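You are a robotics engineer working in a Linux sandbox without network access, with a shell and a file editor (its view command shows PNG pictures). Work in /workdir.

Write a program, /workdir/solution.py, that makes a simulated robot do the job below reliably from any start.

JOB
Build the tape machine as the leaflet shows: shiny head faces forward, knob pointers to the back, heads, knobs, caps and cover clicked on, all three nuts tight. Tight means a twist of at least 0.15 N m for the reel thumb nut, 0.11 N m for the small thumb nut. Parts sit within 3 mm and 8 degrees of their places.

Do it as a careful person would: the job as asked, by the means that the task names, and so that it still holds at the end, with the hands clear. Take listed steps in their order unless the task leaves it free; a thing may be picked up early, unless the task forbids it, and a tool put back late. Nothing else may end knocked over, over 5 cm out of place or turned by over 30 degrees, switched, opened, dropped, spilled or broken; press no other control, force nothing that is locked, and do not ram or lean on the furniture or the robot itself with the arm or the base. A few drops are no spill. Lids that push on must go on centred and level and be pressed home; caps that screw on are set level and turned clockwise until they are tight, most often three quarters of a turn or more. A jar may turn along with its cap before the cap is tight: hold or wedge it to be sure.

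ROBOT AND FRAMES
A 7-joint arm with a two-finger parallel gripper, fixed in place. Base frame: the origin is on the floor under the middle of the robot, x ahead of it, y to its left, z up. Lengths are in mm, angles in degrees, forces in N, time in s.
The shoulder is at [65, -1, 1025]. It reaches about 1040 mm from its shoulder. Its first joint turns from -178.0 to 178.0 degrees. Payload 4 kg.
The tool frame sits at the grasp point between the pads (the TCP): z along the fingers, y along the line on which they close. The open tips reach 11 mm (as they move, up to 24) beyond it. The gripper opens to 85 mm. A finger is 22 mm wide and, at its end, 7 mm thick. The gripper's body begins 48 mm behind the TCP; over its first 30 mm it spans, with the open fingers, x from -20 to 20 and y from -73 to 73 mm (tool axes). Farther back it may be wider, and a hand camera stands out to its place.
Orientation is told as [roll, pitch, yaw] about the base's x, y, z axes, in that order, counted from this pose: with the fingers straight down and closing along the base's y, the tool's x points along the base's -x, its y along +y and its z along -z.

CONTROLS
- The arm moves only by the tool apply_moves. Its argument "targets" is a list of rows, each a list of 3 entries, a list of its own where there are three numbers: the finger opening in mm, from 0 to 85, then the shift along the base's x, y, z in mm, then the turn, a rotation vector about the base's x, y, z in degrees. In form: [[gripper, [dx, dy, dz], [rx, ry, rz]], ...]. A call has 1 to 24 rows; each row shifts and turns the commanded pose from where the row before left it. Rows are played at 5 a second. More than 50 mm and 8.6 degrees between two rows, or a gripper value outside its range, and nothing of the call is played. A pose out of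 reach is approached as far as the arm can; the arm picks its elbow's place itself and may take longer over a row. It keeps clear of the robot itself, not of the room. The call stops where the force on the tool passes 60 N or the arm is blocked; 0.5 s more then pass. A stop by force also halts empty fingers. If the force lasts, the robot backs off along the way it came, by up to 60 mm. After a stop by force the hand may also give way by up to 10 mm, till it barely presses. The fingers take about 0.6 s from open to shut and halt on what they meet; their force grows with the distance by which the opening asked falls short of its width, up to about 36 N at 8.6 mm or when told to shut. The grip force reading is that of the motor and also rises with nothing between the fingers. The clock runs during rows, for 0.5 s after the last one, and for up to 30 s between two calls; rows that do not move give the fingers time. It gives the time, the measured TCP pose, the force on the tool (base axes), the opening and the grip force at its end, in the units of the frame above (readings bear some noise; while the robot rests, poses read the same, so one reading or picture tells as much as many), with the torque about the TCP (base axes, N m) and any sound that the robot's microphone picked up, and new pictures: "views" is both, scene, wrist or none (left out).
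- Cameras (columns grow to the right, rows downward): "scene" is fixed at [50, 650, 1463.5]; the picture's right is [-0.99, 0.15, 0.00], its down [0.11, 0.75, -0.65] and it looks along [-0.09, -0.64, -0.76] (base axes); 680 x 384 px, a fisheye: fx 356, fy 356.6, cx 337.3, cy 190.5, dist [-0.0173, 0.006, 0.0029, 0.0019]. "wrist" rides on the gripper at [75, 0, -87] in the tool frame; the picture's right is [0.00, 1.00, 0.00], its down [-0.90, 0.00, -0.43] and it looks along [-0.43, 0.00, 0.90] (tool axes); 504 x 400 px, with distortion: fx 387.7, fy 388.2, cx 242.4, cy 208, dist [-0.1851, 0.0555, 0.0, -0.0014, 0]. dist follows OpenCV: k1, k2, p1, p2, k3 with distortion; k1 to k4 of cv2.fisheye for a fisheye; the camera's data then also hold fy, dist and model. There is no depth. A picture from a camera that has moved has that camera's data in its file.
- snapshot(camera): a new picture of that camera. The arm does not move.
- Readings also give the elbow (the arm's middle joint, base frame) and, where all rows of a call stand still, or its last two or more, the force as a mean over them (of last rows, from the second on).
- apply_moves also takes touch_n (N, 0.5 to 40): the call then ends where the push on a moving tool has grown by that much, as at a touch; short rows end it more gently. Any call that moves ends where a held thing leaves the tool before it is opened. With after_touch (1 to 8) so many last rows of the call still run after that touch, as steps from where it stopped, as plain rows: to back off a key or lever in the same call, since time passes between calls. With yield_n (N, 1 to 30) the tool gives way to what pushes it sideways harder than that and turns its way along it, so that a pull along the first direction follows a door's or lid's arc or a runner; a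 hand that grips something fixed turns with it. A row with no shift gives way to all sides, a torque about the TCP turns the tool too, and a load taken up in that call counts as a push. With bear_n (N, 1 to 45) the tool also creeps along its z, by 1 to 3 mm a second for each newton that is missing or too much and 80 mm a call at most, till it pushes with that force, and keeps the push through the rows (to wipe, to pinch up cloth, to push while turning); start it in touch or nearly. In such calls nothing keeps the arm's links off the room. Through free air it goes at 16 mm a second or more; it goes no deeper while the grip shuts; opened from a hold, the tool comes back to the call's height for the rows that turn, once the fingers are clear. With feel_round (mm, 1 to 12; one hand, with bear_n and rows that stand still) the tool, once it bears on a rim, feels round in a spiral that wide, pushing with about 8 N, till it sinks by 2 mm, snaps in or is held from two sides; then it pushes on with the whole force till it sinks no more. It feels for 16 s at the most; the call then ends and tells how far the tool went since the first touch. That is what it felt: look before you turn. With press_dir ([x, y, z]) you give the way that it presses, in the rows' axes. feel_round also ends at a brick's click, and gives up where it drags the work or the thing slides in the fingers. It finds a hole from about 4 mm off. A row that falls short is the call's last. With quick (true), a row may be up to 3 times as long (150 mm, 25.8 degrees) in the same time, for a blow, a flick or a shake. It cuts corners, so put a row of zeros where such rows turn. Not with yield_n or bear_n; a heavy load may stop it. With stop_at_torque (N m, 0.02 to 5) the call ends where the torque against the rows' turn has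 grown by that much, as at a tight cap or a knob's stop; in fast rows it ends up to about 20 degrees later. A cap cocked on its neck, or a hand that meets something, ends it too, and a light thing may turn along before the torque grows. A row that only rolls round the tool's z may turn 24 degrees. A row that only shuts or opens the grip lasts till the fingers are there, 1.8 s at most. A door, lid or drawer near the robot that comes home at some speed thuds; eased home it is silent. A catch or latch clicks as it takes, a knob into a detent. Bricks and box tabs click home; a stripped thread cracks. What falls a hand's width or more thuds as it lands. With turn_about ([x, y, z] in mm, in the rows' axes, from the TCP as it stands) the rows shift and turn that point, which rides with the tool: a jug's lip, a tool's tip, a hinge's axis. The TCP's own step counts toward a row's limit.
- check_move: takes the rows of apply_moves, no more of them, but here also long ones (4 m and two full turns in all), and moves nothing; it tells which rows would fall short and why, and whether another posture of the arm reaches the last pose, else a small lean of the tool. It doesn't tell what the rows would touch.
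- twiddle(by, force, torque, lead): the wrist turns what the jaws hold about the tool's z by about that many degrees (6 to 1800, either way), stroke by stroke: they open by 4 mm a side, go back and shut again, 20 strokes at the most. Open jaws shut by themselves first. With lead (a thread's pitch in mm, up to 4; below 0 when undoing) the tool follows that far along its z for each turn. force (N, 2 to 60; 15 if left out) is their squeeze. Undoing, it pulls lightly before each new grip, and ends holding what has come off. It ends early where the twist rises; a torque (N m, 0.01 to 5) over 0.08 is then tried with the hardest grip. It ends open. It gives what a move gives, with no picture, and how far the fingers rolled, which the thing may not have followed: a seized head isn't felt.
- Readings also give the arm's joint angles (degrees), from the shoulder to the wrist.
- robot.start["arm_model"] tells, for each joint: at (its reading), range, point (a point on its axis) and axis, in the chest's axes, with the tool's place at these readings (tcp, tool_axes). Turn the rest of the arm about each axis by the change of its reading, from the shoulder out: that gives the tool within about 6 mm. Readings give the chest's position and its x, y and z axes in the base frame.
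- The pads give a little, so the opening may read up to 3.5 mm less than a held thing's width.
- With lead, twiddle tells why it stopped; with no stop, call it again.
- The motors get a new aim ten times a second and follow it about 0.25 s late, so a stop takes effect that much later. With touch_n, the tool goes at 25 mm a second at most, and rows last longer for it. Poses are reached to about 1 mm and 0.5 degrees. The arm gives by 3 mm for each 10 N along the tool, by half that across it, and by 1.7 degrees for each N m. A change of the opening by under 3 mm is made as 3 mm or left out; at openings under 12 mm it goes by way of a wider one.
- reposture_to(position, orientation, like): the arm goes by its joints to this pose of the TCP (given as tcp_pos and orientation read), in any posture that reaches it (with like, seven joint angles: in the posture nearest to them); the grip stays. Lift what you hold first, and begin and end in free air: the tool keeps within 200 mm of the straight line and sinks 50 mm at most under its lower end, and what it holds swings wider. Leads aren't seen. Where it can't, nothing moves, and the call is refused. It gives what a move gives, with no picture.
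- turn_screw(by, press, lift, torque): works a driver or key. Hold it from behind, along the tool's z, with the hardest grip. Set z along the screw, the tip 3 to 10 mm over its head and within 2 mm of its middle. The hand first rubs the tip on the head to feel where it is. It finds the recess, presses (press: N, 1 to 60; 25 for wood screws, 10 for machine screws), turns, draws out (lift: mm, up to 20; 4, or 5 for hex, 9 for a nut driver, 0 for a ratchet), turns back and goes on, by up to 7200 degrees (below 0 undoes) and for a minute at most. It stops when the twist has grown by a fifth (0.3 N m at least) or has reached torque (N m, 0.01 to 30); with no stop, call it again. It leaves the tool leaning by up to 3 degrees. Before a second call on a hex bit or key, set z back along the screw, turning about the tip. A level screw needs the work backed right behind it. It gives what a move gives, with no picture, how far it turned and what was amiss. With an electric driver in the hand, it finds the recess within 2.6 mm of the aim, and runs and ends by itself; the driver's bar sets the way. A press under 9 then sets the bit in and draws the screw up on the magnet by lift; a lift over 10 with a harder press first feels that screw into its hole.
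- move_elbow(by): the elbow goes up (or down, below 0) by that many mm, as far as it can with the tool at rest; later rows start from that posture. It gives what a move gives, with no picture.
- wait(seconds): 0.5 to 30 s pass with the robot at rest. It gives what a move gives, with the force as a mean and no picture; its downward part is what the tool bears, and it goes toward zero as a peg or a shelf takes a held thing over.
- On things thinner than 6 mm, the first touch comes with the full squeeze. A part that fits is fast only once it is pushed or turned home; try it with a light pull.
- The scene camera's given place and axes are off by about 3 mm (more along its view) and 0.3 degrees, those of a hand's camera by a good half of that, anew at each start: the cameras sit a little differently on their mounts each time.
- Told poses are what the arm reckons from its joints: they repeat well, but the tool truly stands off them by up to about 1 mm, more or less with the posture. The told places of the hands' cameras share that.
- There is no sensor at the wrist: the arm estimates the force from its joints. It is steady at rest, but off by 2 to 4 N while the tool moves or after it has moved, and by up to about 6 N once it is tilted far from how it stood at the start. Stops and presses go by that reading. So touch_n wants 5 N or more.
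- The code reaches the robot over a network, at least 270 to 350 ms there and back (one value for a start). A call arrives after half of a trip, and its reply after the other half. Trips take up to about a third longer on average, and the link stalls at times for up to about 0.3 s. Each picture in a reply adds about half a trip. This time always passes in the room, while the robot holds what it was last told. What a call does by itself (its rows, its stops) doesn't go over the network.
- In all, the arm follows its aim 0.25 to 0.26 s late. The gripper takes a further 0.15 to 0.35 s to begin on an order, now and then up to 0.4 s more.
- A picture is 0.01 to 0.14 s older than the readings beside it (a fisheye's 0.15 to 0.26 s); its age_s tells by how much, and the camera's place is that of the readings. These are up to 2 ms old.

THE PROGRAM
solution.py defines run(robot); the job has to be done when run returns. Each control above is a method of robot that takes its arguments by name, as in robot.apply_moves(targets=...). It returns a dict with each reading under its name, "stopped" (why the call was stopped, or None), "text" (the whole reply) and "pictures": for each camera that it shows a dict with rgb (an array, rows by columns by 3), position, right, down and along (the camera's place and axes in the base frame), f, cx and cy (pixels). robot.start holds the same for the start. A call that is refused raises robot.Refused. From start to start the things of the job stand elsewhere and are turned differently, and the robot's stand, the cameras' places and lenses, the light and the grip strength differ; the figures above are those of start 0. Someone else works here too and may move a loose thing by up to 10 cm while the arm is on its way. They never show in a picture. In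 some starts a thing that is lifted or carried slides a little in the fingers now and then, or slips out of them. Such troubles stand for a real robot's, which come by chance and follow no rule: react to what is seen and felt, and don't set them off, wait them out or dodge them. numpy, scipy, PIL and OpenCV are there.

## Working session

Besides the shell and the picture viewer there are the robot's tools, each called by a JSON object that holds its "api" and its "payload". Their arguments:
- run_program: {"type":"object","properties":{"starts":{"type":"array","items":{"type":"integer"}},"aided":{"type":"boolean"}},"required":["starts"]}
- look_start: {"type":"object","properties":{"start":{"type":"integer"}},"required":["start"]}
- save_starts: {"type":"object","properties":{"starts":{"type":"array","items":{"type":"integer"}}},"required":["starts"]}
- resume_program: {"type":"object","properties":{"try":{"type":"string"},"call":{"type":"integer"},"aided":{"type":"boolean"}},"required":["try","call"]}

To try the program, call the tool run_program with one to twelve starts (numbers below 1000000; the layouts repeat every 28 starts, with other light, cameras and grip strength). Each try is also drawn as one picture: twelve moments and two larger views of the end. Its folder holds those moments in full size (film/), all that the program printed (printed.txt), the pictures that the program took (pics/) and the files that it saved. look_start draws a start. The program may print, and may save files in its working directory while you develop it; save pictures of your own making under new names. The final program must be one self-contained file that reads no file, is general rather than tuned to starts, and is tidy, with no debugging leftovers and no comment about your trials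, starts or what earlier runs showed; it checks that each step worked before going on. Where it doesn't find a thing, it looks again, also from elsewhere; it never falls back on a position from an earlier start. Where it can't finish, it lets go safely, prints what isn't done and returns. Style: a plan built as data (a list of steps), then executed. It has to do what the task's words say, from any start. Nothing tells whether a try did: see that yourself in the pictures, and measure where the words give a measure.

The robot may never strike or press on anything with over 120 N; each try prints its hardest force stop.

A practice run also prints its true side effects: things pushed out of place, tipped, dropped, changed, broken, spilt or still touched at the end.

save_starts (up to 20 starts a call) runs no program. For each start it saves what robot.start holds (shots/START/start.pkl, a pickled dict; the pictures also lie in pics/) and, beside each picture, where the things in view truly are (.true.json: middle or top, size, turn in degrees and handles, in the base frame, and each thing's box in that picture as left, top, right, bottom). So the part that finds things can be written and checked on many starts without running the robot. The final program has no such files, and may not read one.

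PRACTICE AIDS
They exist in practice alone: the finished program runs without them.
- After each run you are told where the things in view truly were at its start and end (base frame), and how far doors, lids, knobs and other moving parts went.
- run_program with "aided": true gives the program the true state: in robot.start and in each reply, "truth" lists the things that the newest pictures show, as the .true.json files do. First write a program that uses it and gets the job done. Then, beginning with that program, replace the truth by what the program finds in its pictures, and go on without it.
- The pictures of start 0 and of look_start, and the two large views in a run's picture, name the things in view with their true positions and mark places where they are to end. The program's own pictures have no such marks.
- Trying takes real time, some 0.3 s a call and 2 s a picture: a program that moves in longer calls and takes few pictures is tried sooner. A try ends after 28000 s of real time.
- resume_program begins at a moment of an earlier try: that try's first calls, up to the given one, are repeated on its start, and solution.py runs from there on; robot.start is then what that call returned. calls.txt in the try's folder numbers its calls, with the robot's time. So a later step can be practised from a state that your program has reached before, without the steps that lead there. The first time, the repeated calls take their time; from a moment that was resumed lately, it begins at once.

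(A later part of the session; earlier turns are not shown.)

{"api": "run_program", "payload": {"starts": [616035,616038,504048,616004,616044,616062], "aided": true}}

```text
start 616035: the program ran to its end; ended at 3505 s after 904 calls; force stops 0; side effects: td pinch nut on the floor; picture: runs/029_start616035/film.png
truly, at the start (base frame, mm): tape machine chassis middle [327.0, -347.0, 792.0], turned 46.0 degrees; reel platter middle [545.0, -379.0, 745.0], turned -77.0 degrees; full reel middle [745.0, -193.0, 752.0], turned -35.0 degrees; guide roller middle [645.0, -134.0, 749.0], turned 127.0 degrees; reel platter middle [15.0, -487.0, 745.0], turned 138.0 degrees; empty reel middle [324.0, -656.0, 752.0], turned -144.0 degrees; guide roller middle [-32.0, -576.0, 749.0], turned 180.0 degrees; rubber pinch roller middle [234.0, -715.0, 749.0], turned -40.0 degrees; reel thumb nut middle [642.0, -424.0, 747.0], turned -26.0 degrees; speed knob middle [493.0, -485.0, 749.0], turned -127.0 degrees; reel thumb nut middle [133.0, -532.0, 747.0], turned -109.0 degrees; roller cap middle [144.0, -447.0, 746.0], turned -144.0 degrees; level knob middle [117.0, -809.0, 749.0], turned 176.0 degrees; erase head middle [498.0, -168.0, 750.0], turned -162.0 degrees; record head middle [90.0, -606.0, 750.0], turned -134.0 degrees; playback head middle [265.0, -199.0, 750.0], turned 98.0 degrees
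truly, at the end (base frame, mm): tape machine chassis middle [327.0, -347.0, 792.0], turned 46.0 degrees; reel platter middle [554.0, -366.0, 745.0], turned -77.0 degrees; full reel middle [745.0, -193.0, 752.0], turned -35.0 degrees; guide roller middle [434.0, -285.0, 809.0], turned -123.0 degrees; reel platter middle [15.0, -487.0, 745.0], turned 138.0 degrees; empty reel middle [324.0, -656.0, 752.0], turned -144.0 degrees; guide roller middle [271.0, -457.0, 809.0], turned 111.0 degrees; rubber pinch roller middle [450.0, -335.0, 809.0], turned -9.0 degrees; reel thumb nut middle [642.0, -424.0, 747.0], turned -26.0 degrees; speed knob middle [309.0, -493.0, 809.0], turned 45.0 degrees; reel thumb nut middle [133.0, -532.0, 747.0], turned -109.0 degrees; roller cap middle [144.0, -447.0, 746.0], turned -144.0 degrees; level knob middle [342.0, -458.0, 809.0], turned 46.0 degrees; erase head middle [342.0, -408.0, 808.0], turned 47.0 degrees; record head middle [365.0, -384.0, 808.0], turned 47.0 degrees; playback head middle [389.0, -359.0, 808.0], turned 47.0 degrees
1 79 record head has shifted in the fingers; 8 616 mall thumb nut is to be seen standing on; 8 676 fingers did not close on the small thumb; 8 718 e is no room to grip the small thumb nut; 8 853 e is no room to grip the small thumb nut; 8 898 e is no room to grip the small thumb nut; Stopped: there is no room to grip the small thumb nut.
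Not done: step 5, small thumb nut; step 5, left roller cap; step 5, right roller cap; step 6, head cover; step 7, left reel platter; step 7, right reel platter; step 8, full reel; step 8, empty reel; step 9, left reel thumb nut; step 9, right reel thumb nut
cpu 906 calls 904

start 616038: the program ran to its end; ended at 3248 s after 934 calls; force stops 0; side effects: none; picture: runs/029_start616038/film.png
truly, at the start (base frame, mm): tape machine chassis middle [338.0, 378.0, 792.0], turned -45.0 degrees; reel platter middle [329.0, 696.0, 745.0], turned 55.0 degrees; full reel middle [-28.0, 588.0, 752.0], turned 58.0 degrees; guide roller middle [307.0, 622.0, 749.0], turned -121.0 degrees; reel platter middle [478.0, 474.0, 745.0], turned 22.0 degrees; empty reel middle [726.0, 198.0, 752.0], turned 63.0 degrees; guide roller middle [424.0, 97.0, 749.0], turned -10.0 degrees; rubber pinch roller middle [486.0, 131.0, 749.0], turned 128.0 degrees; reel thumb nut middle [247.0, 217.0, 747.0], turned -74.0 degrees; roller cap middle [243.0, 679.0, 746.0], turned -164.0 degrees; speed knob middle [211.0, 289.0, 749.0], turned 162.0 degrees; reel thumb nut middle [300.0, 189.0, 747.0], turned 8.0 degrees; roller cap middle [383.0, 123.0, 746.0], turned 30.0 degrees; level knob middle [581.0, 55.0, 749.0], turned 78.0 degrees; erase head middle [253.0, 730.0, 750.0], turned -121.0 degrees; record head middle [469.0, 74.0, 750.0], turned -133.0 degrees
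truly, at the end (base frame, mm): tape machine chassis middle [338.0, 379.0, 792.0], turned -45.0 degrees; reel platter middle [329.0, 696.0, 745.0], turned 55.0 degrees; full reel middle [-28.0, 588.0, 752.0], turned 58.0 degrees; guide roller middle [397.0, 271.0, 809.0], turned 173.0 degrees; reel platter middle [478.0, 474.0, 745.0], turned 22.0 degrees; empty reel middle [726.0, 198.0, 752.0], turned 63.0 degrees; guide roller middle [230.0, 437.0, 809.0], turned 5.0 degrees; rubber pinch roller middle [347.0, 256.0, 809.0], turned 173.0 degrees; reel thumb nut middle [247.0, 217.0, 747.0], turned -74.0 degrees; roller cap middle [230.0, 438.0, 825.0], turned -168.0 degrees; speed knob middle [192.0, 400.0, 809.0], turned -43.0 degrees; reel thumb nut middle [300.0, 189.0, 747.0], turned 8.0 degrees; roller cap middle [396.0, 271.0, 825.0], turned -1.0 degrees; level knob middle [226.0, 366.0, 809.0], turned -44.0 degrees; erase head middle [276.0, 365.0, 809.0], turned -45.0 degrees; record head middle [300.0, 341.0, 808.0], turned -45.0 degrees
Stopped: the head cover does not stand on the bench.
Not done: step 6, head cover; step 7, left reel platter; step 7, right reel platter; step 8, full reel; step 8, empty reel; step 9, left reel thumb nut; step 9, right reel thumb nut
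cpu 696 calls 934

start 504048: the program ran to its end; ended at 3116 s after 856 calls; force stops 0; side effects: none; picture: runs/029_start504048/film.png
truly, at the start (base frame, mm): tape machine chassis middle [521.0, -27.0, 792.0], turned 167.0 degrees; reel platter middle [580.0, 245.0, 745.0], turned -175.0 degrees; full reel middle [530.0, 394.0, 752.0], turned -135.0 degrees; guide roller middle [305.0, 88.0, 749.0], turned 11.0 degrees; reel platter middle [726.0, -270.0, 745.0], turned 111.0 degrees; empty reel middle [513.0, -439.0, 752.0], turned 11.0 degrees; guide roller middle [323.0, -315.0, 749.0], turned -121.0 degrees; rubber pinch roller middle [500.0, -316.0, 749.0], turned 24.0 degrees; reel thumb nut middle [403.0, 207.0, 747.0], turned 1.0 degrees; roller cap middle [511.0, 208.0, 746.0], turned -76.0 degrees; speed knob middle [682.0, 309.0, 749.0], turned 165.0 degrees; reel thumb nut middle [416.0, -472.0, 747.0], turned 110.0 degrees; level knob middle [317.0, -217.0, 749.0], turned 21.0 degrees; erase head middle [450.0, 208.0, 750.0], turned 134.0 degrees; record head middle [328.0, -389.0, 750.0], turned -144.0 degrees; playback head middle [353.0, 219.0, 750.0], turned -144.0 degrees
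truly, at the end (base frame, mm): tape machine chassis middle [521.0, -27.0, 792.0], turned 167.0 degrees; full reel middle [584.0, -88.0, 822.0], turned 154.0 degrees; guide roller middle [643.0, -20.0, 809.0], turned -31.0 degrees; reel platter middle [437.0, -54.0, 805.0], turned -169.0 degrees; empty reel middle [437.0, -54.0, 822.0], turned 143.0 degrees; guide roller middle [413.0, 34.0, 809.0], turned -102.0 degrees; rubber pinch roller middle [447.0, 73.0, 809.0], turned -153.0 degrees; reel thumb nut middle [583.0, -88.0, 841.0], turned 104.0 degrees; roller cap middle [414.0, 34.0, 825.0], turned -61.0 degrees; speed knob middle [656.0, 32.0, 809.0], turned 167.0 degrees; reel thumb nut middle [437.0, -54.0, 841.0], turned -117.0 degrees; roller cap middle [644.0, -20.0, 825.0], turned -170.0 degrees; level knob middle [609.0, 43.0, 809.0], turned 167.0 degrees; erase head middle [566.0, 17.0, 808.0], turned 168.0 degrees; record head middle [533.0, 25.0, 808.0], turned 167.0 degrees; playback head middle [500.0, 33.0, 808.0], turned 167.0 degrees
0 27 erase head has shifted in the fingers; 2 95 part slipped out of the fingers; 2 167 playback head has shifted in the fingers; 13 491 part slipped out of the fingers; 13 536 part slipped out of the fingers; 15 582 part slipped out of the fingers; 16 758 reel thumb nut has shifted in the finger; 16 778 reel thumb nut has shifted in the finger; The tape machine is built.
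cpu 486 calls 856

start 616004: the program ran to its end; ended at 1076 s after 348 calls; force stops 0; side effects: none; picture: runs/029_start616004/film.png
truly, at the start (base frame, mm): tape machine chassis middle [466.0, 366.0, 792.0], turned 140.0 degrees; reel platter middle [457.0, 617.0, 745.0], turned 40.0 degrees; full reel middle [199.0, 640.0, 752.0], turned -89.0 degrees; guide roller middle [269.0, 488.0, 749.0], turned -78.0 degrees; reel platter middle [594.0, 106.0, 745.0], turned 123.0 degrees; empty reel middle [851.0, 148.0, 752.0], turned 36.0 degrees; guide roller middle [518.0, 17.0, 749.0], turned -124.0 degrees; rubber pinch roller middle [674.0, 200.0, 749.0], turned -40.0 degrees; reel thumb nut middle [193.0, 343.0, 747.0], turned 148.0 degrees; roller cap middle [413.0, 202.0, 746.0], turned -76.0 degrees; speed knob middle [192.0, 472.0, 749.0], turned 44.0 degrees; reel thumb nut middle [332.0, 196.0, 747.0], turned -77.0 degrees; roller cap middle [698.0, 61.0, 746.0], turned -180.0 degrees; level knob middle [733.0, 15.0, 749.0], turned 37.0 degrees; erase head middle [221.0, 406.0, 750.0], turned 162.0 degrees; record head middle [569.0, 168.0, 750.0], turned -100.0 degrees
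truly, at the end (base frame, mm): tape machine chassis middle [466.0, 366.0, 792.0], turned 140.0 degrees; reel platter middle [457.0, 617.0, 745.0], turned 40.0 degrees; full reel middle [199.0, 640.0, 752.0], turned -89.0 degrees; reel platter middle [594.0, 106.0, 745.0], turned 123.0 degrees; empty reel middle [851.0, 148.0, 752.0], turned 36.0 degrees; guide roller middle [579.0, 317.0, 809.0], turned -155.0 degrees; rubber pinch roller middle [447.0, 489.0, 809.0], turned -11.0 degrees; reel thumb nut middle [193.0, 343.0, 747.0], turned 148.0 degrees; roller cap middle [579.0, 317.0, 825.0], turned -170.0 degrees; speed knob middle [613.0, 358.0, 809.0], turned 139.0 degrees; roller cap middle [479.0, 511.0, 746.0], turned -107.0 degrees; level knob middle [577.0, 388.0, 809.0], turned 140.0 degrees; erase head middle [527.0, 385.0, 808.0], turned 140.0 degrees; record head middle [501.0, 407.0, 808.0], turned 140.0 degrees; playback head middle [475.0, 429.0, 808.0], turned 140.0 degrees; small thumb nut middle [447.0, 489.0, 825.0], turned -162.0 degrees
10 346 e is no room to grip the roller cap; 10 346 e is no room to grip the roller cap; 10 346 e is no room to grip the roller cap; 10 346 e is no room to grip the roller cap; 10 346 e is no room to grip the roller cap; Stopped: there is no room to grip the roller cap.
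Not done: step 5, right roller cap; step 6, head cover; step 7, left reel platter; step 7, right reel platter; step 8, full reel; step 8, empty reel; step 9, left reel thumb nut; step 9, right reel thumb nut
cpu 126 calls 348

start 616044: the program ran to its end; ended at 2738 s after 785 calls; force stops 0; side effects: td reel nut1 on the floor; picture: runs/029_start616044/film.png
truly, at the start (base frame, mm): tape machine chassis middle [352.0, 474.0, 792.0], turned -45.0 degrees; reel platter middle [-41.0, 677.0, 745.0], turned -166.0 degrees; full reel middle [213.0, 829.0, 752.0], turned 127.0 degrees; reel platter middle [492.0, 266.0, 745.0], turned -41.0 degrees; empty reel middle [716.0, 333.0, 752.0], turned -4.0 degrees; guide roller middle [498.0, 343.0, 749.0], turned 35.0 degrees; rubber pinch roller middle [450.0, 200.0, 749.0], turned -69.0 degrees; reel thumb nut middle [124.0, 576.0, 747.0], turned -169.0 degrees; roller cap middle [203.0, 647.0, 746.0], turned 22.0 degrees; speed knob middle [401.0, 727.0, 749.0], turned 38.0 degrees; reel thumb nut middle [579.0, 162.0, 747.0], turned -152.0 degrees; roller cap middle [307.0, 298.0, 746.0], turned 21.0 degrees; level knob middle [586.0, 444.0, 749.0], turned -171.0 degrees; erase head middle [93.0, 665.0, 750.0], turned 126.0 degrees; record head middle [573.0, 393.0, 750.0], turned 88.0 degrees; playback head middle [88.0, 515.0, 750.0], turned -110.0 degrees
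truly, at the end (base frame, mm): tape machine chassis middle [352.0, 474.0, 792.0], turned -45.0 degrees; full reel middle [330.0, 558.0, 822.0], turned 61.0 degrees; empty reel middle [436.0, 452.0, 822.0], turned -36.0 degrees; guide roller middle [243.0, 533.0, 809.0], turned 100.0 degrees; rubber pinch roller middle [361.0, 350.0, 809.0], turned 21.0 degrees; speed knob middle [206.0, 496.0, 809.0], turned -43.0 degrees; reel thumb nut middle [331.0, 559.0, 841.0], turned -158.0 degrees; roller cap middle [244.0, 533.0, 825.0], turned -21.0 degrees; level knob middle [240.0, 461.0, 809.0], turned -45.0 degrees; erase head middle [290.0, 460.0, 808.0], turned -46.0 degrees; record head middle [314.0, 436.0, 808.0], turned -45.0 degrees; playback head middle [338.0, 412.0, 808.0], turned -45.0 degrees; head cover middle [315.0, 437.0, 828.0], turned -45.0 degrees; tape machine leaflet middle [628.0, 784.0, 873.0], turned -32.0 degrees
17 682 part slipped out of the fingers; 17 704 reel thumb nut is nowhere to be seen; 17 722 eel thumb nut is to be seen standing on ; 17 739 reel thumb nut is nowhere to be seen; 17 757 eel thumb nut is to be seen standing on ; 17 779 reel thumb nut is nowhere to be seen; Stopped: the reel thumb nut is nowhere to be seen.
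Not done: step 9, right reel thumb nut
cpu 393 calls 785

start 616062: the program ran to its end; ended at 771 s after 218 calls; force stops 0; side effects: none; picture: runs/029_start616062/film.png
truly, at the start (base frame, mm): tape machine chassis middle [462.0, 121.0, 792.0], turned 85.0 degrees; reel platter middle [433.0, 543.0, 745.0], turned 60.0 degrees; full reel middle [522.0, 401.0, 752.0], turned 159.0 degrees; guide roller middle [422.0, 465.0, 749.0], turned 48.0 degrees; reel platter middle [607.0, -147.0, 745.0], turned 10.0 degrees; empty reel middle [630.0, -281.0, 752.0], turned 53.0 degrees; guide roller middle [364.0, -144.0, 749.0], turned -14.0 degrees; rubber pinch roller middle [371.0, -251.0, 749.0], turned -124.0 degrees; reel thumb nut middle [681.0, 118.0, 747.0], turned -17.0 degrees; roller cap middle [530.0, 507.0, 746.0], turned -92.0 degrees; speed knob middle [619.0, 222.0, 749.0], turned -117.0 degrees; reel thumb nut middle [442.0, -147.0, 747.0], turned -2.0 degrees; level knob middle [520.0, -120.0, 749.0], turned 154.0 degrees; erase head middle [268.0, 178.0, 750.0], turned -75.0 degrees; record head middle [623.0, 24.0, 750.0], turned 168.0 degrees; playback head middle [396.0, 378.0, 750.0], turned 42.0 degrees
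truly, at the end (base frame, mm): tape machine chassis middle [462.0, 121.0, 792.0], turned 85.0 degrees; reel platter middle [433.0, 543.0, 745.0], turned 60.0 degrees; full reel middle [522.0, 401.0, 752.0], turned 159.0 degrees; guide roller middle [422.0, 465.0, 749.0], turned 48.0 degrees; reel platter middle [607.0, -147.0, 745.0], turned 10.0 degrees; empty reel middle [630.0, -281.0, 752.0], turned 53.0 degrees; guide roller middle [364.0, -144.0, 749.0], turned -14.0 degrees; rubber pinch roller middle [371.0, -251.0, 749.0], turned -124.0 degrees; reel thumb nut middle [681.0, 118.0, 747.0], turned -17.0 degrees; roller cap middle [530.0, 507.0, 746.0], turned -92.0 degrees; speed knob middle [337.0, 82.0, 751.0], turned -174.0 degrees; reel thumb nut middle [442.0, -147.0, 747.0], turned -2.0 degrees; roller cap middle [455.0, -342.0, 746.0], turned -147.0 degrees; level knob middle [520.0, -120.0, 749.0], turned 154.0 degrees; erase head middle [512.0, 82.0, 808.0], turned 85.0 degrees; record head middle [515.0, 116.0, 808.0], turned 85.0 degrees
3 152 e is no room to grip the speed knob; 3 172 e is no room to grip the speed knob; 3 184 e is no room to grip the speed knob; 3 204 e is no room to grip the speed knob; 3 214 e is no room to grip the speed knob; Stopped: there is no room to grip the speed knob.
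Not done: step 3, speed knob; step 3, level knob; step 4, left guide roller; step 4, right guide roller; step 4, rubber pinch roller; step 5, small thumb nut; step 5, left roller cap; step 5, right roller cap; step 6, head cover; step 7, left reel platter; step 7, right reel platter; step 8, full reel; step 8, empty reel; step 9, left reel thumb nut; step 9, right reel thumb nut
cpu 180 calls 218
```

```bash
cd /workdir; for r in 616035 616038 616004 616062 616044 504048; do echo "=== $r"; grep -n -E 'shoved|TROUBLE|rescue' runs/029_start$r/calls.log | cut -c1-170 | tail -42; done
```

```text
=== 616035
34:## TROUBLE DROPPED
110:## TROUBLE the record head has shifted in the fingers
143:## TROUBLE DROPPED
156:## rescue True 147.59 30.04 False
170:## TROUBLE the record head does not stand on the bench
183:## rescue True 149.63 10.1 False
199:## TROUBLE the record head does not stand on the bench
310:## TROUBLE DROPPED
395:## TROUBLE DROPPED
419:## shoved True [-5.63 19.19  0.  ] [-5.65 16.82 -2.84] [ 208.44 -282.64  749.  ]
471:## TROUBLE DROPPED
536:## TROUBLE DROPPED
617:## TROUBLE DROPPED
684:## TROUBLE DROPPED
747:## rescue False 129.25 0.0 False
755:## shoved True [13.81 14.47  0.  ] [ 15.88  13.71 -11.44] [567.19 -82.62 750.94]
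757:## TROUBLE the small thumb nut does not stand on the bench
839:## TROUBLE no small thumb nut is to be seen standing on the bench
906:## rescue True 140.93 26.45 False
914:## TROUBLE the fingers did not close on the small thumb nut
966:## TROUBLE there is no room to grip the small thumb nut
986:## rescue False 231.7 30.0 False
994:## shoved True [-5.63 19.19  0.  ] [ -4.05  14.08 -23.77] [ 676.51 -457.16  752.28]
996:## TROUBLE the small thumb nut does not stand on the bench
1060:## rescue False 128.93 0.0 False
1069:## shoved True [ 9.59 17.55  0.  ] [ 10.11  13.27 -13.95] [ 524.76 -375.36  752.77]
1071:## TROUBLE the small thumb nut does not stand on the bench
1134:## TROUBLE there is no room to grip the small thumb nut
1189:## TROUBLE there is no room to grip the small thumb nut
=== 616038
293:## TROUBLE the record head does not stand on the bench
306:## rescue True 92.36 30.01 False
406:## TROUBLE DROPPED
419:## rescue True 59.44 20.0 False
434:## TROUBLE the speed knob does not stand on the bench
505:## TROUBLE DROPPED
729:## TROUBLE DROPPED
741:## rescue True 127.82 30.02 False
756:## TROUBLE the roller cap does not stand on the bench
769:## rescue True 28.92 10.0 False
785:## TROUBLE the roller cap does not stand on the bench
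846:## TROUBLE DROPPED
859:## rescue True 53.88 20.13 False
874:## TROUBLE the head cover does not stand on the bench
887:## rescue True 86.27 30.03 False
901:## TROUBLE the head cover does not stand on the bench
914:## rescue True 91.95 30.02 False
928:## TROUBLE the head cover does not stand on the bench
941:## rescue True 92.92 30.01 False
956:## TROUBLE the head cover does not stand on the bench
969:## rescue True 94.16 20.02 False
983:## TROUBLE the head cover does not stand on the bench
996:## rescue True 91.8 20.02 False
1010:## TROUBLE the head cover does not stand on the bench
1023:## rescue True 269.24 30.03 False
1038:## TROUBLE the head cover does not stand on the bench
1051:## rescue True 266.6 30.01 False
1065:## TROUBLE the head cover does not stand on the bench
1078:## rescue True 267.53 30.01 False
1092:## TROUBLE the head cover does not stand on the bench
1105:## rescue True 268.25 30.01 False
1119:## TROUBLE the head cover does not stand on the bench
1132:## rescue True 257.63 20.02 False
1148:## TROUBLE the head cover does not stand on the bench
1161:## rescue True 237.3 10.41 False
1175:## TROUBLE the head cover does not stand on the bench
1188:## rescue True 238.12 50.01 False
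1203:## TROUBLE the head cover does not stand on the bench
1216:## rescue True 266.88 20.05 False
1231:## TROUBLE the head cover does not stand on the bench
1244:## rescue True 238.51 50.01 False
1258:## TROUBLE the head cover does not stand on the bench
=== 616004
134:## TROUBLE DROPPED
147:## rescue True 239.79 30.01 False
162:## TROUBLE the playback head does not stand on the bench
175:## rescue True 30.11 11.13 False
191:## TROUBLE the playback head does not stand on the bench
474:## TROUBLE DROPPED
495:## shoved False [-95.67  80.44   0.  ] [-94.64  80.24   2.09] [505.46 504.82 746.  ]
500:## TROUBLE there is no room to grip the roller cap
501:## TROUBLE there is no room to grip the roller cap
502:## TROUBLE there is no room to grip the roller cap
503:## TROUBLE there is no room to grip the roller cap
504:## TROUBLE there is no room to grip the roller cap
=== 616062
71:## TROUBLE DROPPED
185:## TROUBLE DROPPED
213:## TROUBLE there is no room to grip the speed knob
238:## TROUBLE there is no room to grip the speed knob
253:## TROUBLE there is no room to grip the speed knob
278:## TROUBLE there is no room to grip the speed knob
291:## TROUBLE there is no room to grip the speed knob
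=== 616044
34:## TROUBLE DROPPED
103:## rescue False 161.36 6.0 False
111:## shoved False [ 151.16 -152.89   -0.  ] [ 149.62 -154.47    0.17] [404.38 619.34 749.62]
113:## TROUBLE the erase head does not stand on the bench
146:## rescue True 150.82 10.11 False
160:## TROUBLE the erase head does not stand on the bench
173:## rescue True 91.74 30.01 False
388:## TROUBLE DROPPED
633:## TROUBLE DROPPED
763:## TROUBLE DROPPED
853:## TROUBLE DROPPED
972:## TROUBLE the part slipped out of the fingers
999:## TROUBLE the reel thumb nut is nowhere to be seen
1018:## TROUBLE no reel thumb nut is to be seen standing on the bench
1039:## TROUBLE the reel thumb nut is nowhere to be seen
1058:## TROUBLE no reel thumb nut is to be seen standing on the bench
1085:## TROUBLE the reel thumb nut is nowhere to be seen
=== 504048
35:## TROUBLE the erase head has shifted in the fingers
136:## TROUBLE the part slipped out of the fingers
149:## rescue True 177.46 20.0 False
164:## TROUBLE the playback head does not stand on the bench
177:## rescue True 90.8 30.0 False
204:## TROUBLE DROPPED
232:## TROUBLE the playback head has shifted in the fingers
401:## TROUBLE DROPPED
449:## TROUBLE DROPPED
462:## rescue True 239.61 0.0 False
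668:## TROUBLE DROPPED
716:## TROUBLE the part slipped out of the fingers
740:## TROUBLE DROPPED
751:## rescue True 265.22 0.0 False
778:## TROUBLE the part slipped out of the fingers
849:## TROUBLE the part slipped out of the fingers
898:## TROUBLE DROPPED
934:## rescue False 94.22 6.0 False
942:## shoved False [-49.97  -1.67   0.  ] [-50.02  -1.31  -0.73] [576.92 -20.55 811.16]
944:## TROUBLE the reel thumb nut does not stand on the bench
982:## rescue True 270.93 0.47 False
996:## TROUBLE the reel thumb nut does not stand on the bench
1036:## rescue True 123.12 40.0 False
1053:## TROUBLE the reel thumb nut does not stand on the bench
1078:## TROUBLE the reel thumb nut has shifted in the fingers
1107:## TROUBLE the reel thumb nut has shifted in the fingers
1168:## TROUBLE DROPPED
```

```bash
cd /workdir; cat src/60_bench.py src/70_scout.py
```

```text
# ---------------------------------------------------------------- what stands on the bench

LEAFLET_HALF, LEAFLET_DEPTH, LEAFLET_HEIGHT = 212.0, 193.0, 266.0
LEAFLET_LEAN = 135.0     # how far its top lies behind its foot, which is its frame's x axis
LEAFLET_FACE, LEAFLET_PROP = (
    np.array([(x, foot + (LEAFLET_LEAN - foot) * share, LEAFLET_HEIGHT * share)
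              for x, share in grid(span(LEAFLET_HALF, 13.25), np.linspace(0, 1, 22))]) for foot in (0, LEAFLET_DEPTH))
LEAFLET_LOOK = Look(0, 5.0, (CREAM, patch(205, 0, 5, y=6)), patch(210, 5, 10, y=-15),
                    [(CREAM, grid([-203, -198, 198, 203], [5, 10])), (BARE, grid([-225, -220, 220, 225], [0, 10]))])

CHASSIS_TOP = rectangle(-162, 162, -112, 112, 2, step=5.0)[:, :3]
CHASSIS_POINTS = np.vstack(
    [CHASSIS_TOP - (0, 0, depth) for depth in (0, 17, 34, 52)]
    + [circle(radius, z, x=x, y=y, count=6)[:, :3] for x, y, radius, height in POSTS
       for z in np.arange(height, 0, -10)])
BENCH_PLACES = grid(span(800, 10), span(800, 10), [BENCH_Z]).reshape(161, 161, 3)


def is_near(view, frame):
    """Whether a view is from close enough to tell like parts apart."""
    return length(view.eye - place_of(frame)) < 330


@dataclass(eq=False)
class Part:
    kind: Kind
    frame: np.ndarray
    score: float = 1.0
    close: bool = False      # whether it has been seen from close by
    certain: bool = False    # whether it has been told from its twin

    @property
    def centre(self):
        return carry(self.frame, self.kind.centre)

    def points(self):
        return carry(self.frame, self.kind.body)

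    def covers(self, point, margin=0.0):
        local = np.abs(carry(inverse(self.frame), point)[:2])
        if self.kind.flats:
            return (local < np.array(self.kind.size[:2]) / 2 + margin).all()
        return length(local) < self.kind.radius + margin

    def contains(self, point):
        kind, (x, y, z) = self.kind, carry(inverse(self.frame), point)
        in_hub = kind.hub and np.hypot(x, y) < kind.hub[0] / 2
        return self.covers(point) and 0 < z < (kind.height if in_hub else kind.look.height)

    def overlaps(self, other):
        return any(a.covers(place_of(b.frame), 0.3 * b.kind.size[1]) for a, b in ((self, other), (other, self)))

    def verify(self, view):
        """Whether a view from close by shows the part about where it should be; if so, its pose is put right."""
        kind = self.kind
        frame, edges = sharpen(view, kind, self.frame)
        plain = edges > 0.55 and gap(frame, self.frame) < 2      # then a sheen may hide its colour
        if not (plain or edges > 0.3 and resemblance(view, kind.look, frame, apart=False) > 0.1):
            return False
        self.frame, self.close = frame, True
        self.score = np.sqrt(resemblance(view, kind.look, frame)) * edges ** 2
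        return True


def distinct(parts):
    kept = []
    for part in sorted(parts, key=lambda each: (each.certain, each.score * (1 + each.close)), reverse=True):
        if not any(part.overlaps(other) for other in kept):
            kept.append(part)
    return kept


def find_deck(views):
    """The deck's pose if the views show it, or None."""
    for frame, _ in scan(views, DECK_LOOK, DECK_Z, (380, 0), 600, np.arange(0, 360, 4.0), least=0.12)[:1]:
        view = max(views, key=lambda each: each.shows(carry(frame, DECK_OUTLINE[:, :3])).sum())
        frame, _ = view.search(DECK_OUTLINE, frame, 12, 1.5, span(4, 0.7))
        frame = refine([view], DECK_OUTLINE, frame, (3, 3, 0, 1))
        if view.score(DECK_OUTLINE, frame) > 0.33:
            return frame
    return None


@dataclass
class Bench:
    deck: np.ndarray = None
    leaflet: np.ndarray = None
    bare: np.ndarray = None      # for each of BENCH_PLACES, whether the top was seen there
    loose: list = field(default_factory=list)
    built: list = field(default_factory=list)
    snags: list = field(default_factory=list)    # where the fingertips were in the grips that failed in this step

    def seat(self, step):
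        return self.deck @ pose(*step.seat)

    def mounted(self):
        return [Part(step.kind, self.seat(step)) for step in self.built]

    def over_deck(self, points):
        return (np.abs((points - place_of(self.deck)) @ self.deck[:3, :2]) < (162, 112)).all(-1)

    def floor(self, points):
        return np.where(self.over_deck(points), DECK_Z, BENCH_Z)

    def hides(self, point, eye):
        """Whether the chassis stands between a point and a camera."""
        share = (DECK_Z + 5 - point[2]) / (eye[2] - point[2])
        return share > 0 and self.over_deck(point + share * (eye - point))

    def top_in(self, view):
        """The view less the machine and the leaflet."""
        bodies = [carry(self.deck, grid(span(162, 9), span(112, 8), [2]))] + [part.points() for part in self.mounted()]
        return view.without(bodies + ([] if self.leaflet is None else [carry(self.leaflet, LEAFLET_FACE)]))

    def map_out(self, views):
        """Finds the leaflet and the bare top in the views of a survey."""
        self.leaflet = None
        tops = [self.top_in(view) for view in views]
        found = scan(tops, LEAFLET_LOOK, BENCH_Z, self.deck[:2, 3], 650, np.arange(0, 360, 2.0), least=0.45)
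        self.leaflet = found[0][0] if found else None
        self.bare = np.uint8(paint_maps([self.top_in(view) for view in views], [BARE], BENCH_PLACES)[0] > 0.5)

    def weed(self, view):
        """Strikes off the loose parts that a view from close by does not show in their places."""
        top = self.top_in(view)
        self.loose = [part for part in self.loose
                      if not (is_near(view, part.frame) and top.shows(part.points()).all()) or part.verify(top)]

    def observe(self, view):
        """Brings the list of loose parts up to what a view shows."""
        self.weed(view)
        top, kinds = self.top_in(view), dict.fromkeys(step.kind for step in PLAN if step not in self.built)
        found = [Part(kind, frame, score, is_near(view, frame))
                 for kind in kinds for frame, score in spot(top, kind) if not self.over_deck(place_of(frame))]
        self.loose = distinct(self.loose + found)

    def candidates(self, kind):
        """The loose parts that may be of a kind, the likeliest first."""
        parts = [part for part in self.loose
                 if part.kind is kind or (part.kind is TWINS.get(kind) and not part.certain)]
        return sorted(parts, key=lambda part: (part.kind is kind, part.certain, part.score), reverse=True)

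    def suspects(self, views, kind, last, reach):
        """Where views show a kind's colours within reach of its last place, the likeliest place first."""
        tops, lift = [self.top_in(view) for view in views], min(kind.height, kind.size[1]) / 2 + 2
        found = [(place, score) for place, score in blotches(tops, kind, BENCH_Z + lift, last, reach)
                 if not self.over_deck(place) and self.bears(place[None]) and abs(bearing(place)) < 120]
        found += [(place, score) for rise in (0, 12, 24, 36)
                  for place, score in blotches(views, kind, DECK_Z + lift + rise, last, reach) if self.over_deck(place)]
        peaks = []
        for place, score in sorted(found, key=lambda each: -each[1]):
            if all(length(place[:2] - other[:2]) > 6 + kind.radius for other, _ in peaks):
                peaks.append((place, score))
        return [place for place, _ in sorted(peaks, key=lambda each: -each[1] / (120 + length(each[0] - last)))]

    def surface(self, things):
        """For each of BENCH_PLACES, whether it is bare or under a thing of less than some width."""
        return cv2.morphologyEx(self.bare, cv2.MORPH_CLOSE, np.ones((things // 10, things // 10)))

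    def bears(self, points, things=130):
        """Whether there is bench under all of some points."""
        return sample(self.surface(things), (points[:, 1::-1] - BENCH_PLACES[0, 0, :2]) / 10).all()

    def free_spots(self, radius):
        """Places on the bare top, within easy reach, where nothing lies within a radius."""
        cells = int(radius / 10) + 1
        reach = cv2.getStructuringElement(cv2.MORPH_ELLIPSE, (2 * cells + 1,) * 2)
        places = BENCH_PLACES[cv2.erode(self.surface(30), reach) > 0]
        out = length(places[:, :2] - SHOULDER[:2])
        places = places[(out > 340) & (out < 660) & (places[:, 0] > SHOULDER[0]) & ~self.over_deck(places)]
        return places[KDTree(Room(self).points[:, :2]).query(places[:, :2])[0] > radius]


def corners_of(boxes):
    return np.where(grid(*[(0, 1)] * 3)[:, None], boxes[:, 1], boxes[:, 0]).reshape(-1, 3)


class Room:
    """What the hand has to keep clear of: all that stands on the bench, but for one part."""

    def __init__(self, bench, but=None):
        self.floor = bench.floor
        clouds = [part.points() for part in bench.loose + bench.mounted() if part is not but]
        if bench.leaflet is not None:
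            clouds += [carry(bench.leaflet, LEAFLET_FACE), carry(bench.leaflet, LEAFLET_PROP)]
        self.points = np.vstack(clouds + bench.snags + [carry(bench.deck, CHASSIS_POINTS)])

    def headroom(self, hand, boxes):
        """How high some boxes in the hand's frame are over the bench or the deck."""
        corners = carry(hand, corners_of(boxes))
        return (corners[:, 2] - self.floor(corners)).min()

    def clearance(self, hand, opening, load=None):
        """The least distance of the hand and its load from anything; below 0 where they collide."""
        boxes = [BODY_BOXES, finger_boxes(opening)]
        if load:
            boxes.append([(load.points().min(0), load.points().max(0))])
        boxes = np.vstack(boxes)
        headroom = min(30.0, self.headroom(hand, BODY_BOXES) - 8)
        points = carry(inverse(hand), self.points[length(self.points[:, :2] - hand[:2, 3]) < 380])
        points = points[(np.abs(points[:, :2]) < 130).all(1) & (points[:, 2] > -75)]
        if not len(points):
            return headroom
        beyond = np.maximum(boxes[:, None, 0] - points, points - boxes[:, None, 1])
        distances = length(np.maximum(beyond, 0)) + np.minimum(beyond.max(-1), 0)
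        return min(headroom, (distances.min(1) - 4.0 * (np.arange(len(boxes)) < len(BODY_BOXES))).min())

    def unease(self, hand, opening):
        """How ill it suits the arm to come down into a pose; infinite if it cannot."""
        twist, lean = abs(twist_of(hand) - 180), tilt_of(hand)
        if not (twist <= 160 and reachable(hand) and reachable(raised(hand, 60))
                and (lean < 20 or wrist_allows(hand)) and self.headroom(hand, finger_boxes(opening)) > 0.5):
            return np.inf
        room = 10.0
        for distance, width in ((0, opening), (12, opening), (30, opening), (60, opening), (0, max(0, opening - PLAY))):
            room = min(room, self.clearance(backed(hand, distance), width))
            if room < 1.5:
                return np.inf
        return max(0, twist - 60) / 25 + lean / 8 - room


# ---------------------------------------------------------------- getting about and looking

SURVEY_HEIGHT, TRAVEL_HEIGHT = 1075.0, 895.0
# The ways across the bench: their height, and how far in they swing.
WAYS = ((TRAVEL_HEIGHT, None), (TRAVEL_HEIGHT + 40, None), (TRAVEL_HEIGHT, 420.0), (SURVEY_HEIGHT + 20, None))
# A survey's stations: how far out they look, their bearing from the machine's, and the hand's twist and pitch.
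SURVEY = ([(390, angle, 20, 12) for angle in (-51, -17, 17, 51)]
          + [(690, angle, 180, 33) for angle in (52, 26, 0, -26, -52)])
# The views that the camera is calibrated with: twist, pitch, distance and the point on the deck.
DECK_VIEWS = ((120, 0, 260, (-50, -30)), (50, 0, 300, (0, -20)), (90, 15, 240, (40, -40)),
              (180, -10, 280, (0, -20)), (250, 0, 200, (10, -60)), (310, 0, 300, (0, -20)))
UPRIGHT = 7.0    # a part that seems to lean less than this is taken to stand


class Scout:
    """Takes the hand about the bench and keeps track of what stands on it."""

    def __init__(self, robot):
        self.arm = Arm(robot)
        self.bench = Bench()
        self.tone = None
        self.chance = np.random.default_rng(0)    # so that no search is made twice from the same places
        self.mirages = []                         # where the fingers found nothing of what seemed to lie there

    def way_to(self, goal):
        """The clearest route to a pose, and its clearance."""
        arm = self.arm
        if arm.contorted():
            arm.unfold(SURVEY_HEIGHT + 25)
        room, ways = Room(self.bench), []
        for height, inner in WAYS:
            route = arm.route(goal, height, inner)
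            ways.append((route, min(room.clearance(hand, arm.opening, arm.load) for hand in route)))
            if ways[-1][1] > 12:
                break
        route, clearance = max(ways, key=lambda way: way[1])
        return self.kept_low(route, room) if arm.load else route, clearance

    def kept_low(self, route, room):
        """A route that rises no sooner than it has to, so that the load has not far to fall."""
        arm = self.arm

        def free(hand):
            return (reachable(hand) and self.bench.bears(carry(hand, circle(45, 0)[:, :3]), 70)
                    and room.clearance(hand, arm.opening, arm.load) > 12)

        low = list(takewhile(free, (raised(hand, min(0, arm.hand[2, 3] - hand[2, 3])) for hand in route)))
        return [hand for hand in low if not np.allclose(hand, arm.hand, atol=0.05)] + route[max(len(low) - 1, 0):]

    def go(self, goal, look=False, route=None):
        if route is None:
            route, clearance = self.way_to(goal)
            if clearance < 0:
                raise Trouble("there is no clear way")
        self.arm.move(*route, look=look)
        hand = self.arm.hand
        if self.arm.reply["stopped"] or length(place_of(hand) - place_of(goal)) > 20:
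            raise Trouble("the arm did not get where it was going")

    def back_off(self):
        """Draws the hand up out of what stands round it."""
        hand = self.arm.hand
        if hand[2, 3] < TRAVEL_HEIGHT:
            self.arm.move(backed(hand, min(40, TRAVEL_HEIGHT - hand[2, 3])), step=10)
            self.arm.move(eased(raised(self.arm.hand, max(0, TRAVEL_HEIGHT - self.arm.hand[2, 3]))))

    def view(self):
        view = self.arm.view()
        view = view.without([carry(view.hand, self.arm.load.points())] if self.arm.load else [])
        return view.balance(bench_tone([view]) if self.tone is None else self.tone)

    def look(self, goal, route=None):
        self.go(goal, True, route)
        return self.view()

    def look_from_any(self, goals):
        """A view from the first of some poses that there is a clear way to, as a list; empty if there is none."""
        for goal in filter(reachable, goals):
            route, clearance = self.way_to(goal)
            if clearance > 10:
                return [self.look(goal, route)]
        return []

    def look_down(self, radius, angle, twist, pitch):
        """A view from high above a place on the bench."""
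        goal = aimed(around(radius, np.clip(angle, -95, 95), BENCH_Z), 455, twist, pitch)
        self.arm.move(*self.arm.route(goal, SURVEY_HEIGHT), look=True)
        return self.view()

    def look_over(self, point, distance):
        """Looks at a point from above, and notes the parts that show."""
        for view in self.look_from_any(aimed(point, distance, twist, 12) for twist in (180, 120, 240)):
            self.bench.observe(view)

    def look_round(self, point, distance, pitch):
        """Views of a point from all the sides that the hand can get to."""
        twists = np.array([65, 140, 220, 295]) + self.chance.uniform(-20, 20)
        return [view for twist in (twists if twist_of(self.arm.hand) < 180 else twists[::-1])
                for view in self.look_from_any(aimed(point, distance + more, twist, pitch) for more in (0, 50, 110))]

    def survey(self, scatter=0.0):
        """Views of the whole bench."""
        further, aside = scatter * self.chance.uniform(-1, 1, 2) * (60, 13)
        middle = bearing(place_of(self.bench.deck)) + aside
        return [self.look_down(radius + further, middle + angle, *turn) for radius, angle, *turn in SURVEY]

    def find_machine(self):
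        """Looks round, from the nearest side on, till the deck shows."""
        here, views = bearing(place_of(self.arm.hand)), []
        angles = sorted(span(60, 30), key=lambda angle: abs(angle - 0.7 * here))
        for radius, twist, pitch in ((470, 20, 3), (640, 180, 30)):
            for angle in angles:
                views.append(self.look_down(radius, angle, twist, pitch))
                deck = find_deck(views[-3:])
                if deck is not None:
                    self.bench.deck = deck
                    return
        raise DeadEnd("the chassis is nowhere to be seen")

    def calibrate(self, wide_views):
        bench = self.bench
        edges = carry(bench.deck, DECK_OUTLINE[:, :3])
        views = [max(wide_views, key=lambda view: view.shows(edges).sum())]
        for twist, pitch, distance, point in DECK_VIEWS:
            views += self.look_from_any([aimed(carry(bench.deck, (*point, 0)), distance, twist, pitch)])
        bench.deck = calibrate(views, bench.deck, self.arm.lens)
        if np.median([view.score(DECK_OUTLINE, bench.deck) for view in views]) < 0.35:
            raise Trouble("the deck's edges do not fit the pictures")

    def take_stock(self):
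        """Finds the machine, the leaflet and the parts, and calibrates the hand camera."""
        self.arm.opening = 85.0
        self.arm.unfold(SURVEY_HEIGHT + 25)
        self.find_machine()
        views = self.survey()
        self.tone = bench_tone(views)
        views = [view.balance(self.tone) for view in views]
        self.bench.map_out(views)
        self.calibrate(views)
        self.bench.map_out(views)
        for view in views:
            self.bench.observe(view)

    def sight_deck(self):
        """The deck's pose as the camera has it from here, which also takes out the arm's own error."""
        view = self.view().without(part.points() for part in self.bench.mounted())
        deck = refine([view], DECK_OUTLINE, self.bench.deck, (1, 1, 0, 0.2))
        shown = DECK_OUTLINE[view.shows(carry(deck, DECK_OUTLINE[:, :3]))]
        self.note('deck', place_of(deck) - place_of(self.bench.deck), len(shown), view.score(shown, deck))
        if len(shown) > 25 and view.score(shown, deck) < 0.25:
            self.find_machine()
            raise Trouble("the chassis is not where it was")
        return deck

    def seek(self, kind, last):
        """The likeliest part of a kind, or the one at the place of the last; looks ever wider if there is none."""
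        bench = self.bench

        def searches():
            yield
            self.arm.opening = 85.0
            for part in sorted(bench.loose, key=lambda part: abs(part.kind.radius - kind.radius)):
                part.certain = False
                if part in bench.loose and not part.close and abs(part.kind.radius - kind.radius) < 3:
                    yield self.look_over(place_of(part.frame), 230)
            for _ in range(2):
                yield [bench.observe(view) for view in self.survey(1.0)]

        for _ in searches():
            parts = bench.candidates(kind)
            if parts:
                part = next((part for part in parts if last and part.overlaps(last)), parts[0])
                part.kind = kind
                return part
        self.arm.left_at = last.centre if last else place_of(bench.deck)
        raise DeadEnd(f"no {kind.name} is to be seen standing on the bench")

    def make_out(self, views, kind, place, effort):
        """A part that lies any way up near a place, as the nearest views have it; it scores 0 if none is there."""
        bench = self.bench
        views = sorted((view for view in views if view.shows(place[None])[0] and not bench.hides(place, view.eye)),
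                       key=lambda view: length(view.eye - place))[:4]
        if not views:
            return Part(kind, pose(*place), 0.0)
        part = Part(kind, *lying(views, kind, place, bench.floor(place), effort))
        part.score -= 0.25 * sum(length(part.centre - mirage) < 10 for mirage in self.mirages)
        part.score *= not any(other.contains(part.centre) for other in bench.loose + bench.mounted())
        return part

    def trace(self, kind):
        """Finds a part that has left the fingers, however it lies: round where it was left, then ever wider."""
        arm, bench = self.arm, self.bench
        last = np.array([*arm.left_at[:2], bench.floor(arm.left_at)])
        arm.opening = 85.0

        def examined():
            for search, reach in ((lambda: self.look_round(last, 290, 5), 220),
                                  (lambda: self.look_round(place_of(bench.deck), 340, 12), 500),
                                  (lambda: self.survey(1.0), 900)):
                views = search()
                for view in views:
                    bench.weed(view)
                guesses = [self.make_out(views, kind, place, 0.4)
                           for place in bench.suspects(views, kind, last, reach)[:12]]
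                guesses = [guess for guess in distinct(guesses)[:3] if guess.score > 0.15]
                self.note('guesses', [(guess.centre.round().tolist(), round(guess.score, 2)) for guess in guesses])
                for guess in guesses:
                    if guess.score > guesses[0].score - 0.4:
                        yield self.make_out(self.look_round(guess.centre, 160 + kind.radius, -8), kind, guess.centre, 2)

        best = Part(kind, pose(), 0.0)
        for part in examined():
            self.note('examined', part.centre, tilt_of(part.frame), part.score)
            best = max(best, part, key=lambda each: each.score)
            if best.score > 0.9:
                break
        if best.score < 0.4:
            arm.left_at = None
            raise DeadEnd(f"the {kind.name} is nowhere to be seen")
        if kind.either_way and tilt_of(best.frame) > 90:
            best.frame = best.frame @ pose(z=kind.height, roll=180)
        if tilt_of(best.frame) < UPRIGHT:
            best.frame = upright(best.frame @ pose(*kind.centre)) @ pose(*-kind.centre)
        bench.observe(self.view().without([best.points()]))
        bench.loose = [part for part in bench.loose if not part.overlaps(best) or part.kind.radius > kind.radius + 8]
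        arm.left_at = best.centre
        return best
```

```bash
cd /workdir; sed -n '840,960p' runs/029_start616038/calls.log | grep '^##' | cut -c1-220; grep -n 'COVER\b' src/20_kit.py | head; sed -n 1,120p src/20_kit.py
```

```text
## gauge [-0.06  0.17 -0.  ] 0.02 0.82
## TROUBLE DROPPED
## guesses [([166.0, 482.0, 784.0], np.float64(1.08))]
## examined [166.2  483.02 783.82] 147.19 1.53
## rescue True 53.88 20.13 False
## closed 27.9 28
## put down [143.72 632.58 807.7 ] 88.52 65.0 62.26
## TROUBLE the head cover does not stand on the bench
## guesses [([140.0, 624.0, 746.0], np.float64(1.79))]
## examined [140.06 624.05 745.91] 178.64 1.71
## rescue True 86.27 30.03 False
## closed 27.9 28
## put down [127.69 643.14 818.35] 88.0 60.0 89.63
## TROUBLE the head cover does not stand on the bench
## guesses [([174.0, 636.0, 746.0], np.float64(1.82))]
## examined [173.25 635.57 745.84] 178.86 1.71
## rescue True 91.95 30.02 False
## closed 27.9 28
## put down [148.38 643.72 818.52] 88.06 60.0 90.2
## TROUBLE the head cover does not stand on the bench
## guesses [([193.0, 636.0, 746.0], np.float64(1.81))]
## examined [192.68 635.94 745.64] 178.96 1.71
## rescue True 92.92 30.01 False
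## closed 27.9 28
## put down [157.81 644.16 817.88] 88.01 60.0 89.66
## TROUBLE the head cover does not stand on the bench
147:COVER = Kind(
196:    Step(6, COVER, (0, -52, 24), 32),
# ---------------------------------------------------------------- the kit

BENCH_Z = 740.0
DECK_Z = BENCH_Z + 58.0


@dataclass(eq=False)
class Kind:
    name: str
    count: int
    size: tuple            # along its x, y and z
    look: Look
    outline: np.ndarray    # the edges that show from above
    skirt: np.ndarray      # its lower edges, which show from their own side
    solid: Solid
    fit: str               # "loose", "click" or "screw"
    catch: float = 2.5     # no higher than this over its seat, it has found its post
    symmetry: int = 0      # the turn after which it is the same again; 0 if round
    flats: tuple = ()      # the turns of the hand that grip it; any if empty
    hub: tuple = ()        # width and foot height of what is gripped, if not the whole part
    torque: float = 0.0
    middle: float = 0.0    # how far along y its middle lies from its bore
    either_way: bool = False    # whether it is the same upside down

    @property
    def height(self):
        return self.size[2]

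    @property
    def radius(self):
        return max(self.size[:2]) / 2

    @property
    def centre(self):
        return np.array([0, self.middle, self.height / 2])

    @property
    def has_pointer(self):
        """Whether it has to face one way although it is round."""
        return bool(self.symmetry) and not self.flats

    @property
    def wall(self):
        """The height of what the fingers can grip."""
        return self.height - (self.hub[1] if self.hub else 0.0)

    @cached_property
    def body(self):
        """Points all over the part."""
        return np.vstack([self.solid.ridges[:, :3], self.solid.skin[0][1][:, :3]])

    def width(self, turn=0.0):
        """What the fingers span when the hand is turned so against the part."""
        if self.hub:
            return self.hub[0]
        return self.size[1] if abs(np.cos(np.radians(turn))) > 0.7 else self.size[0]

    def misturn(self, frame, seat):
        """By how much the part, in a pose, is turned wrongly for a seat."""
        if not self.symmetry:
            return 0.0
        return abs(wrap((yaw_of(frame) - yaw_of(seat)) * 360 / self.symmetry)) * self.symmetry / 360

    def hold(self, turn, lean=0.0, roll=0.0):
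        """The hand's pose in the part's frame when it grips it, turned, leaned and rolled so."""
        foot, wall, width = self.height - self.wall, self.wall, self.width(turn)
        sine, cosine = np.sin(np.radians(lean)), np.cos(np.radians(lean))
        corner = 11 * cosine - min(11 * cosine, 0.25 * wall * cosine / max(abs(sine), 1e-6))
        tips = max(4.0 if self.fit == "screw" else 2.0, 1 + (width / 2 + 11) * abs(np.sin(np.radians(roll))))
        return (pose(0, self.middle, foot + tips + 11 * abs(sine), turn)
                @ pose(x=-np.sign(lean) * corner, pitch=lean, roll=roll) @ pose(z=tip_depth(width)))

    def edges(self, frame, eye):
        """The edges that show from a place when the part has a pose."""
        sight = carry(inverse(frame), eye) - self.skirt[:, :3]
        return np.vstack([self.outline, self.skirt[(sight * self.skirt[:, 3:6]).sum(1) > 0.2 * length(sight)]])


def head(name, paint):
    arc = circle(1, 0, count=24)[15:22]
    arc[:, :3], arc[:, 3:5] = arc[:, :3] * (8.9, 5.1, 0) + (0, -6.9, 19.5), arc[:, 3:5] * (0.7, 1)
    look = Look(20, 1.5, (paint, patch(6, 4, 2)), rings(16), [(STEEL, patch(4, 0, 2, y=-9.3))])
    outline = np.vstack([rectangle(-8.8, 8.8, -6.8, 6.8, 20.0), arc])
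    skirt = rectangle(-8.8, 8.8, -6.8, 6.8, 0, step=1.0)
    corners = np.array([(9, -7), (9, 7), (-9, 7), (-9, -7), (-6.5, -10.4), (-2.4, -11.8), (2.4, -11.8), (6.5, -10.4)])
    front = np.array([(x, x * x / 24 - 12, z, x / 10, -0.85, 0) for x, z in grid((-6, 0, 6), (8, 12, 16))])
    shape = solid(corners, (0, 20), [paint] * 3, patch(6, 4, 4)[[0, 2, 5, 9, 12, 14]],
                  [rectangle(-9, 9, -7, 7, 20, step=2.5)[:6]], [rectangle(-4.2, 4.2, -1.6, 1.6, 0, DARKER, 1.2)],
                  [(STEEL, spots(look.marks[0][1], 20, 1), 1), hole(0, -1), (paint, front, -1)])
    shape.skin[1] = paint, shape.skin[1][1][shape.skin[1][1][:, 1] > -7]
    seams = [(9 * side, -7, z, 0, 0, 1, side, 0, 0, 0, 0, 0, *ANY) for side, z in grid((-1, 1), (6, 9, 12, 15, 18))]
    seams += [(x, x * x / 24 - 12, 4, 1, 0, 0, 0, -1, 0, 0, 0, 0, *ANY) for x in (-5, -2, 2, 5)]
    shape.ridges = np.vstack([shape.ridges, seams])
    return Kind(name, 1, (18, 19, 20), look, outline, skirt[skirt[:, 4] >= 0], shape, "click", 7.1, 360,
                (0, 90, 180, 270), middle=-2.5)


def knob(name, paint):
    look = Look(18, 1.5, (paint, rings(5, 7.5)), rings(15), [(WHITE, patch(0, 3, 1.5, y=5.5))])
    pointer = rectangle(-1.3, 1.3, 0, 10.6, 18.4, LIGHTER, 1.0)
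    shape = solid(disc(10.8), (0, 18), [paint] * 3, disc(7, 10), [pointer[::2]], [bore(3, 0)],
                  [(WHITE, spots(look.marks[0][1], 18, 1), 1), hole(0, -1)])
    return Kind(name, 1, (22, 22, 18), look, np.vstack([circle(10.0, 18.0), pointer]), circle(11, 0), shape,
                "click", 6.0, 360)


def reel(name, paint):
    look = Look(12.4, 3.0, (paint, rings(42, 46)), rings(57), [(BLACK, rings(8))])
    outline = np.vstack([circle(50.2, 12.4, count=60), circle(14.6, 24.0, count=24)])
    shape = solid(disc(50, 36), (0, 12.4), [paint] * 3, np.vstack([disc(22, 12), disc(33, 16), disc(44, 20)]),
                  [circle(14.8, 24, count=16)], [bore(4.2, 0)], [(BLACK, spots(disc(9, 8), 24, 1), 1)])
    return Kind(name, 1, (100, 100, 24), look, outline, circle(50, 0), shape, "loose", hub=(30, 14))


def ring(name, count, width, height, paint, torque=0.0):
    """A roller or, with a torque, a nut; a nut has a collar under it."""
    radius = width / 2
    look = Look(height, 1.5, (paint, rings(6, radius - 2.5)), rings(radius + 4), [(HOLE, rings(1))])
    outline = np.vstack([circle(radius, height), circle(3.25, height, DARKER, count=20)])
    collar = [circle(0.66 * radius, 0, count=16)] if torque else []
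```

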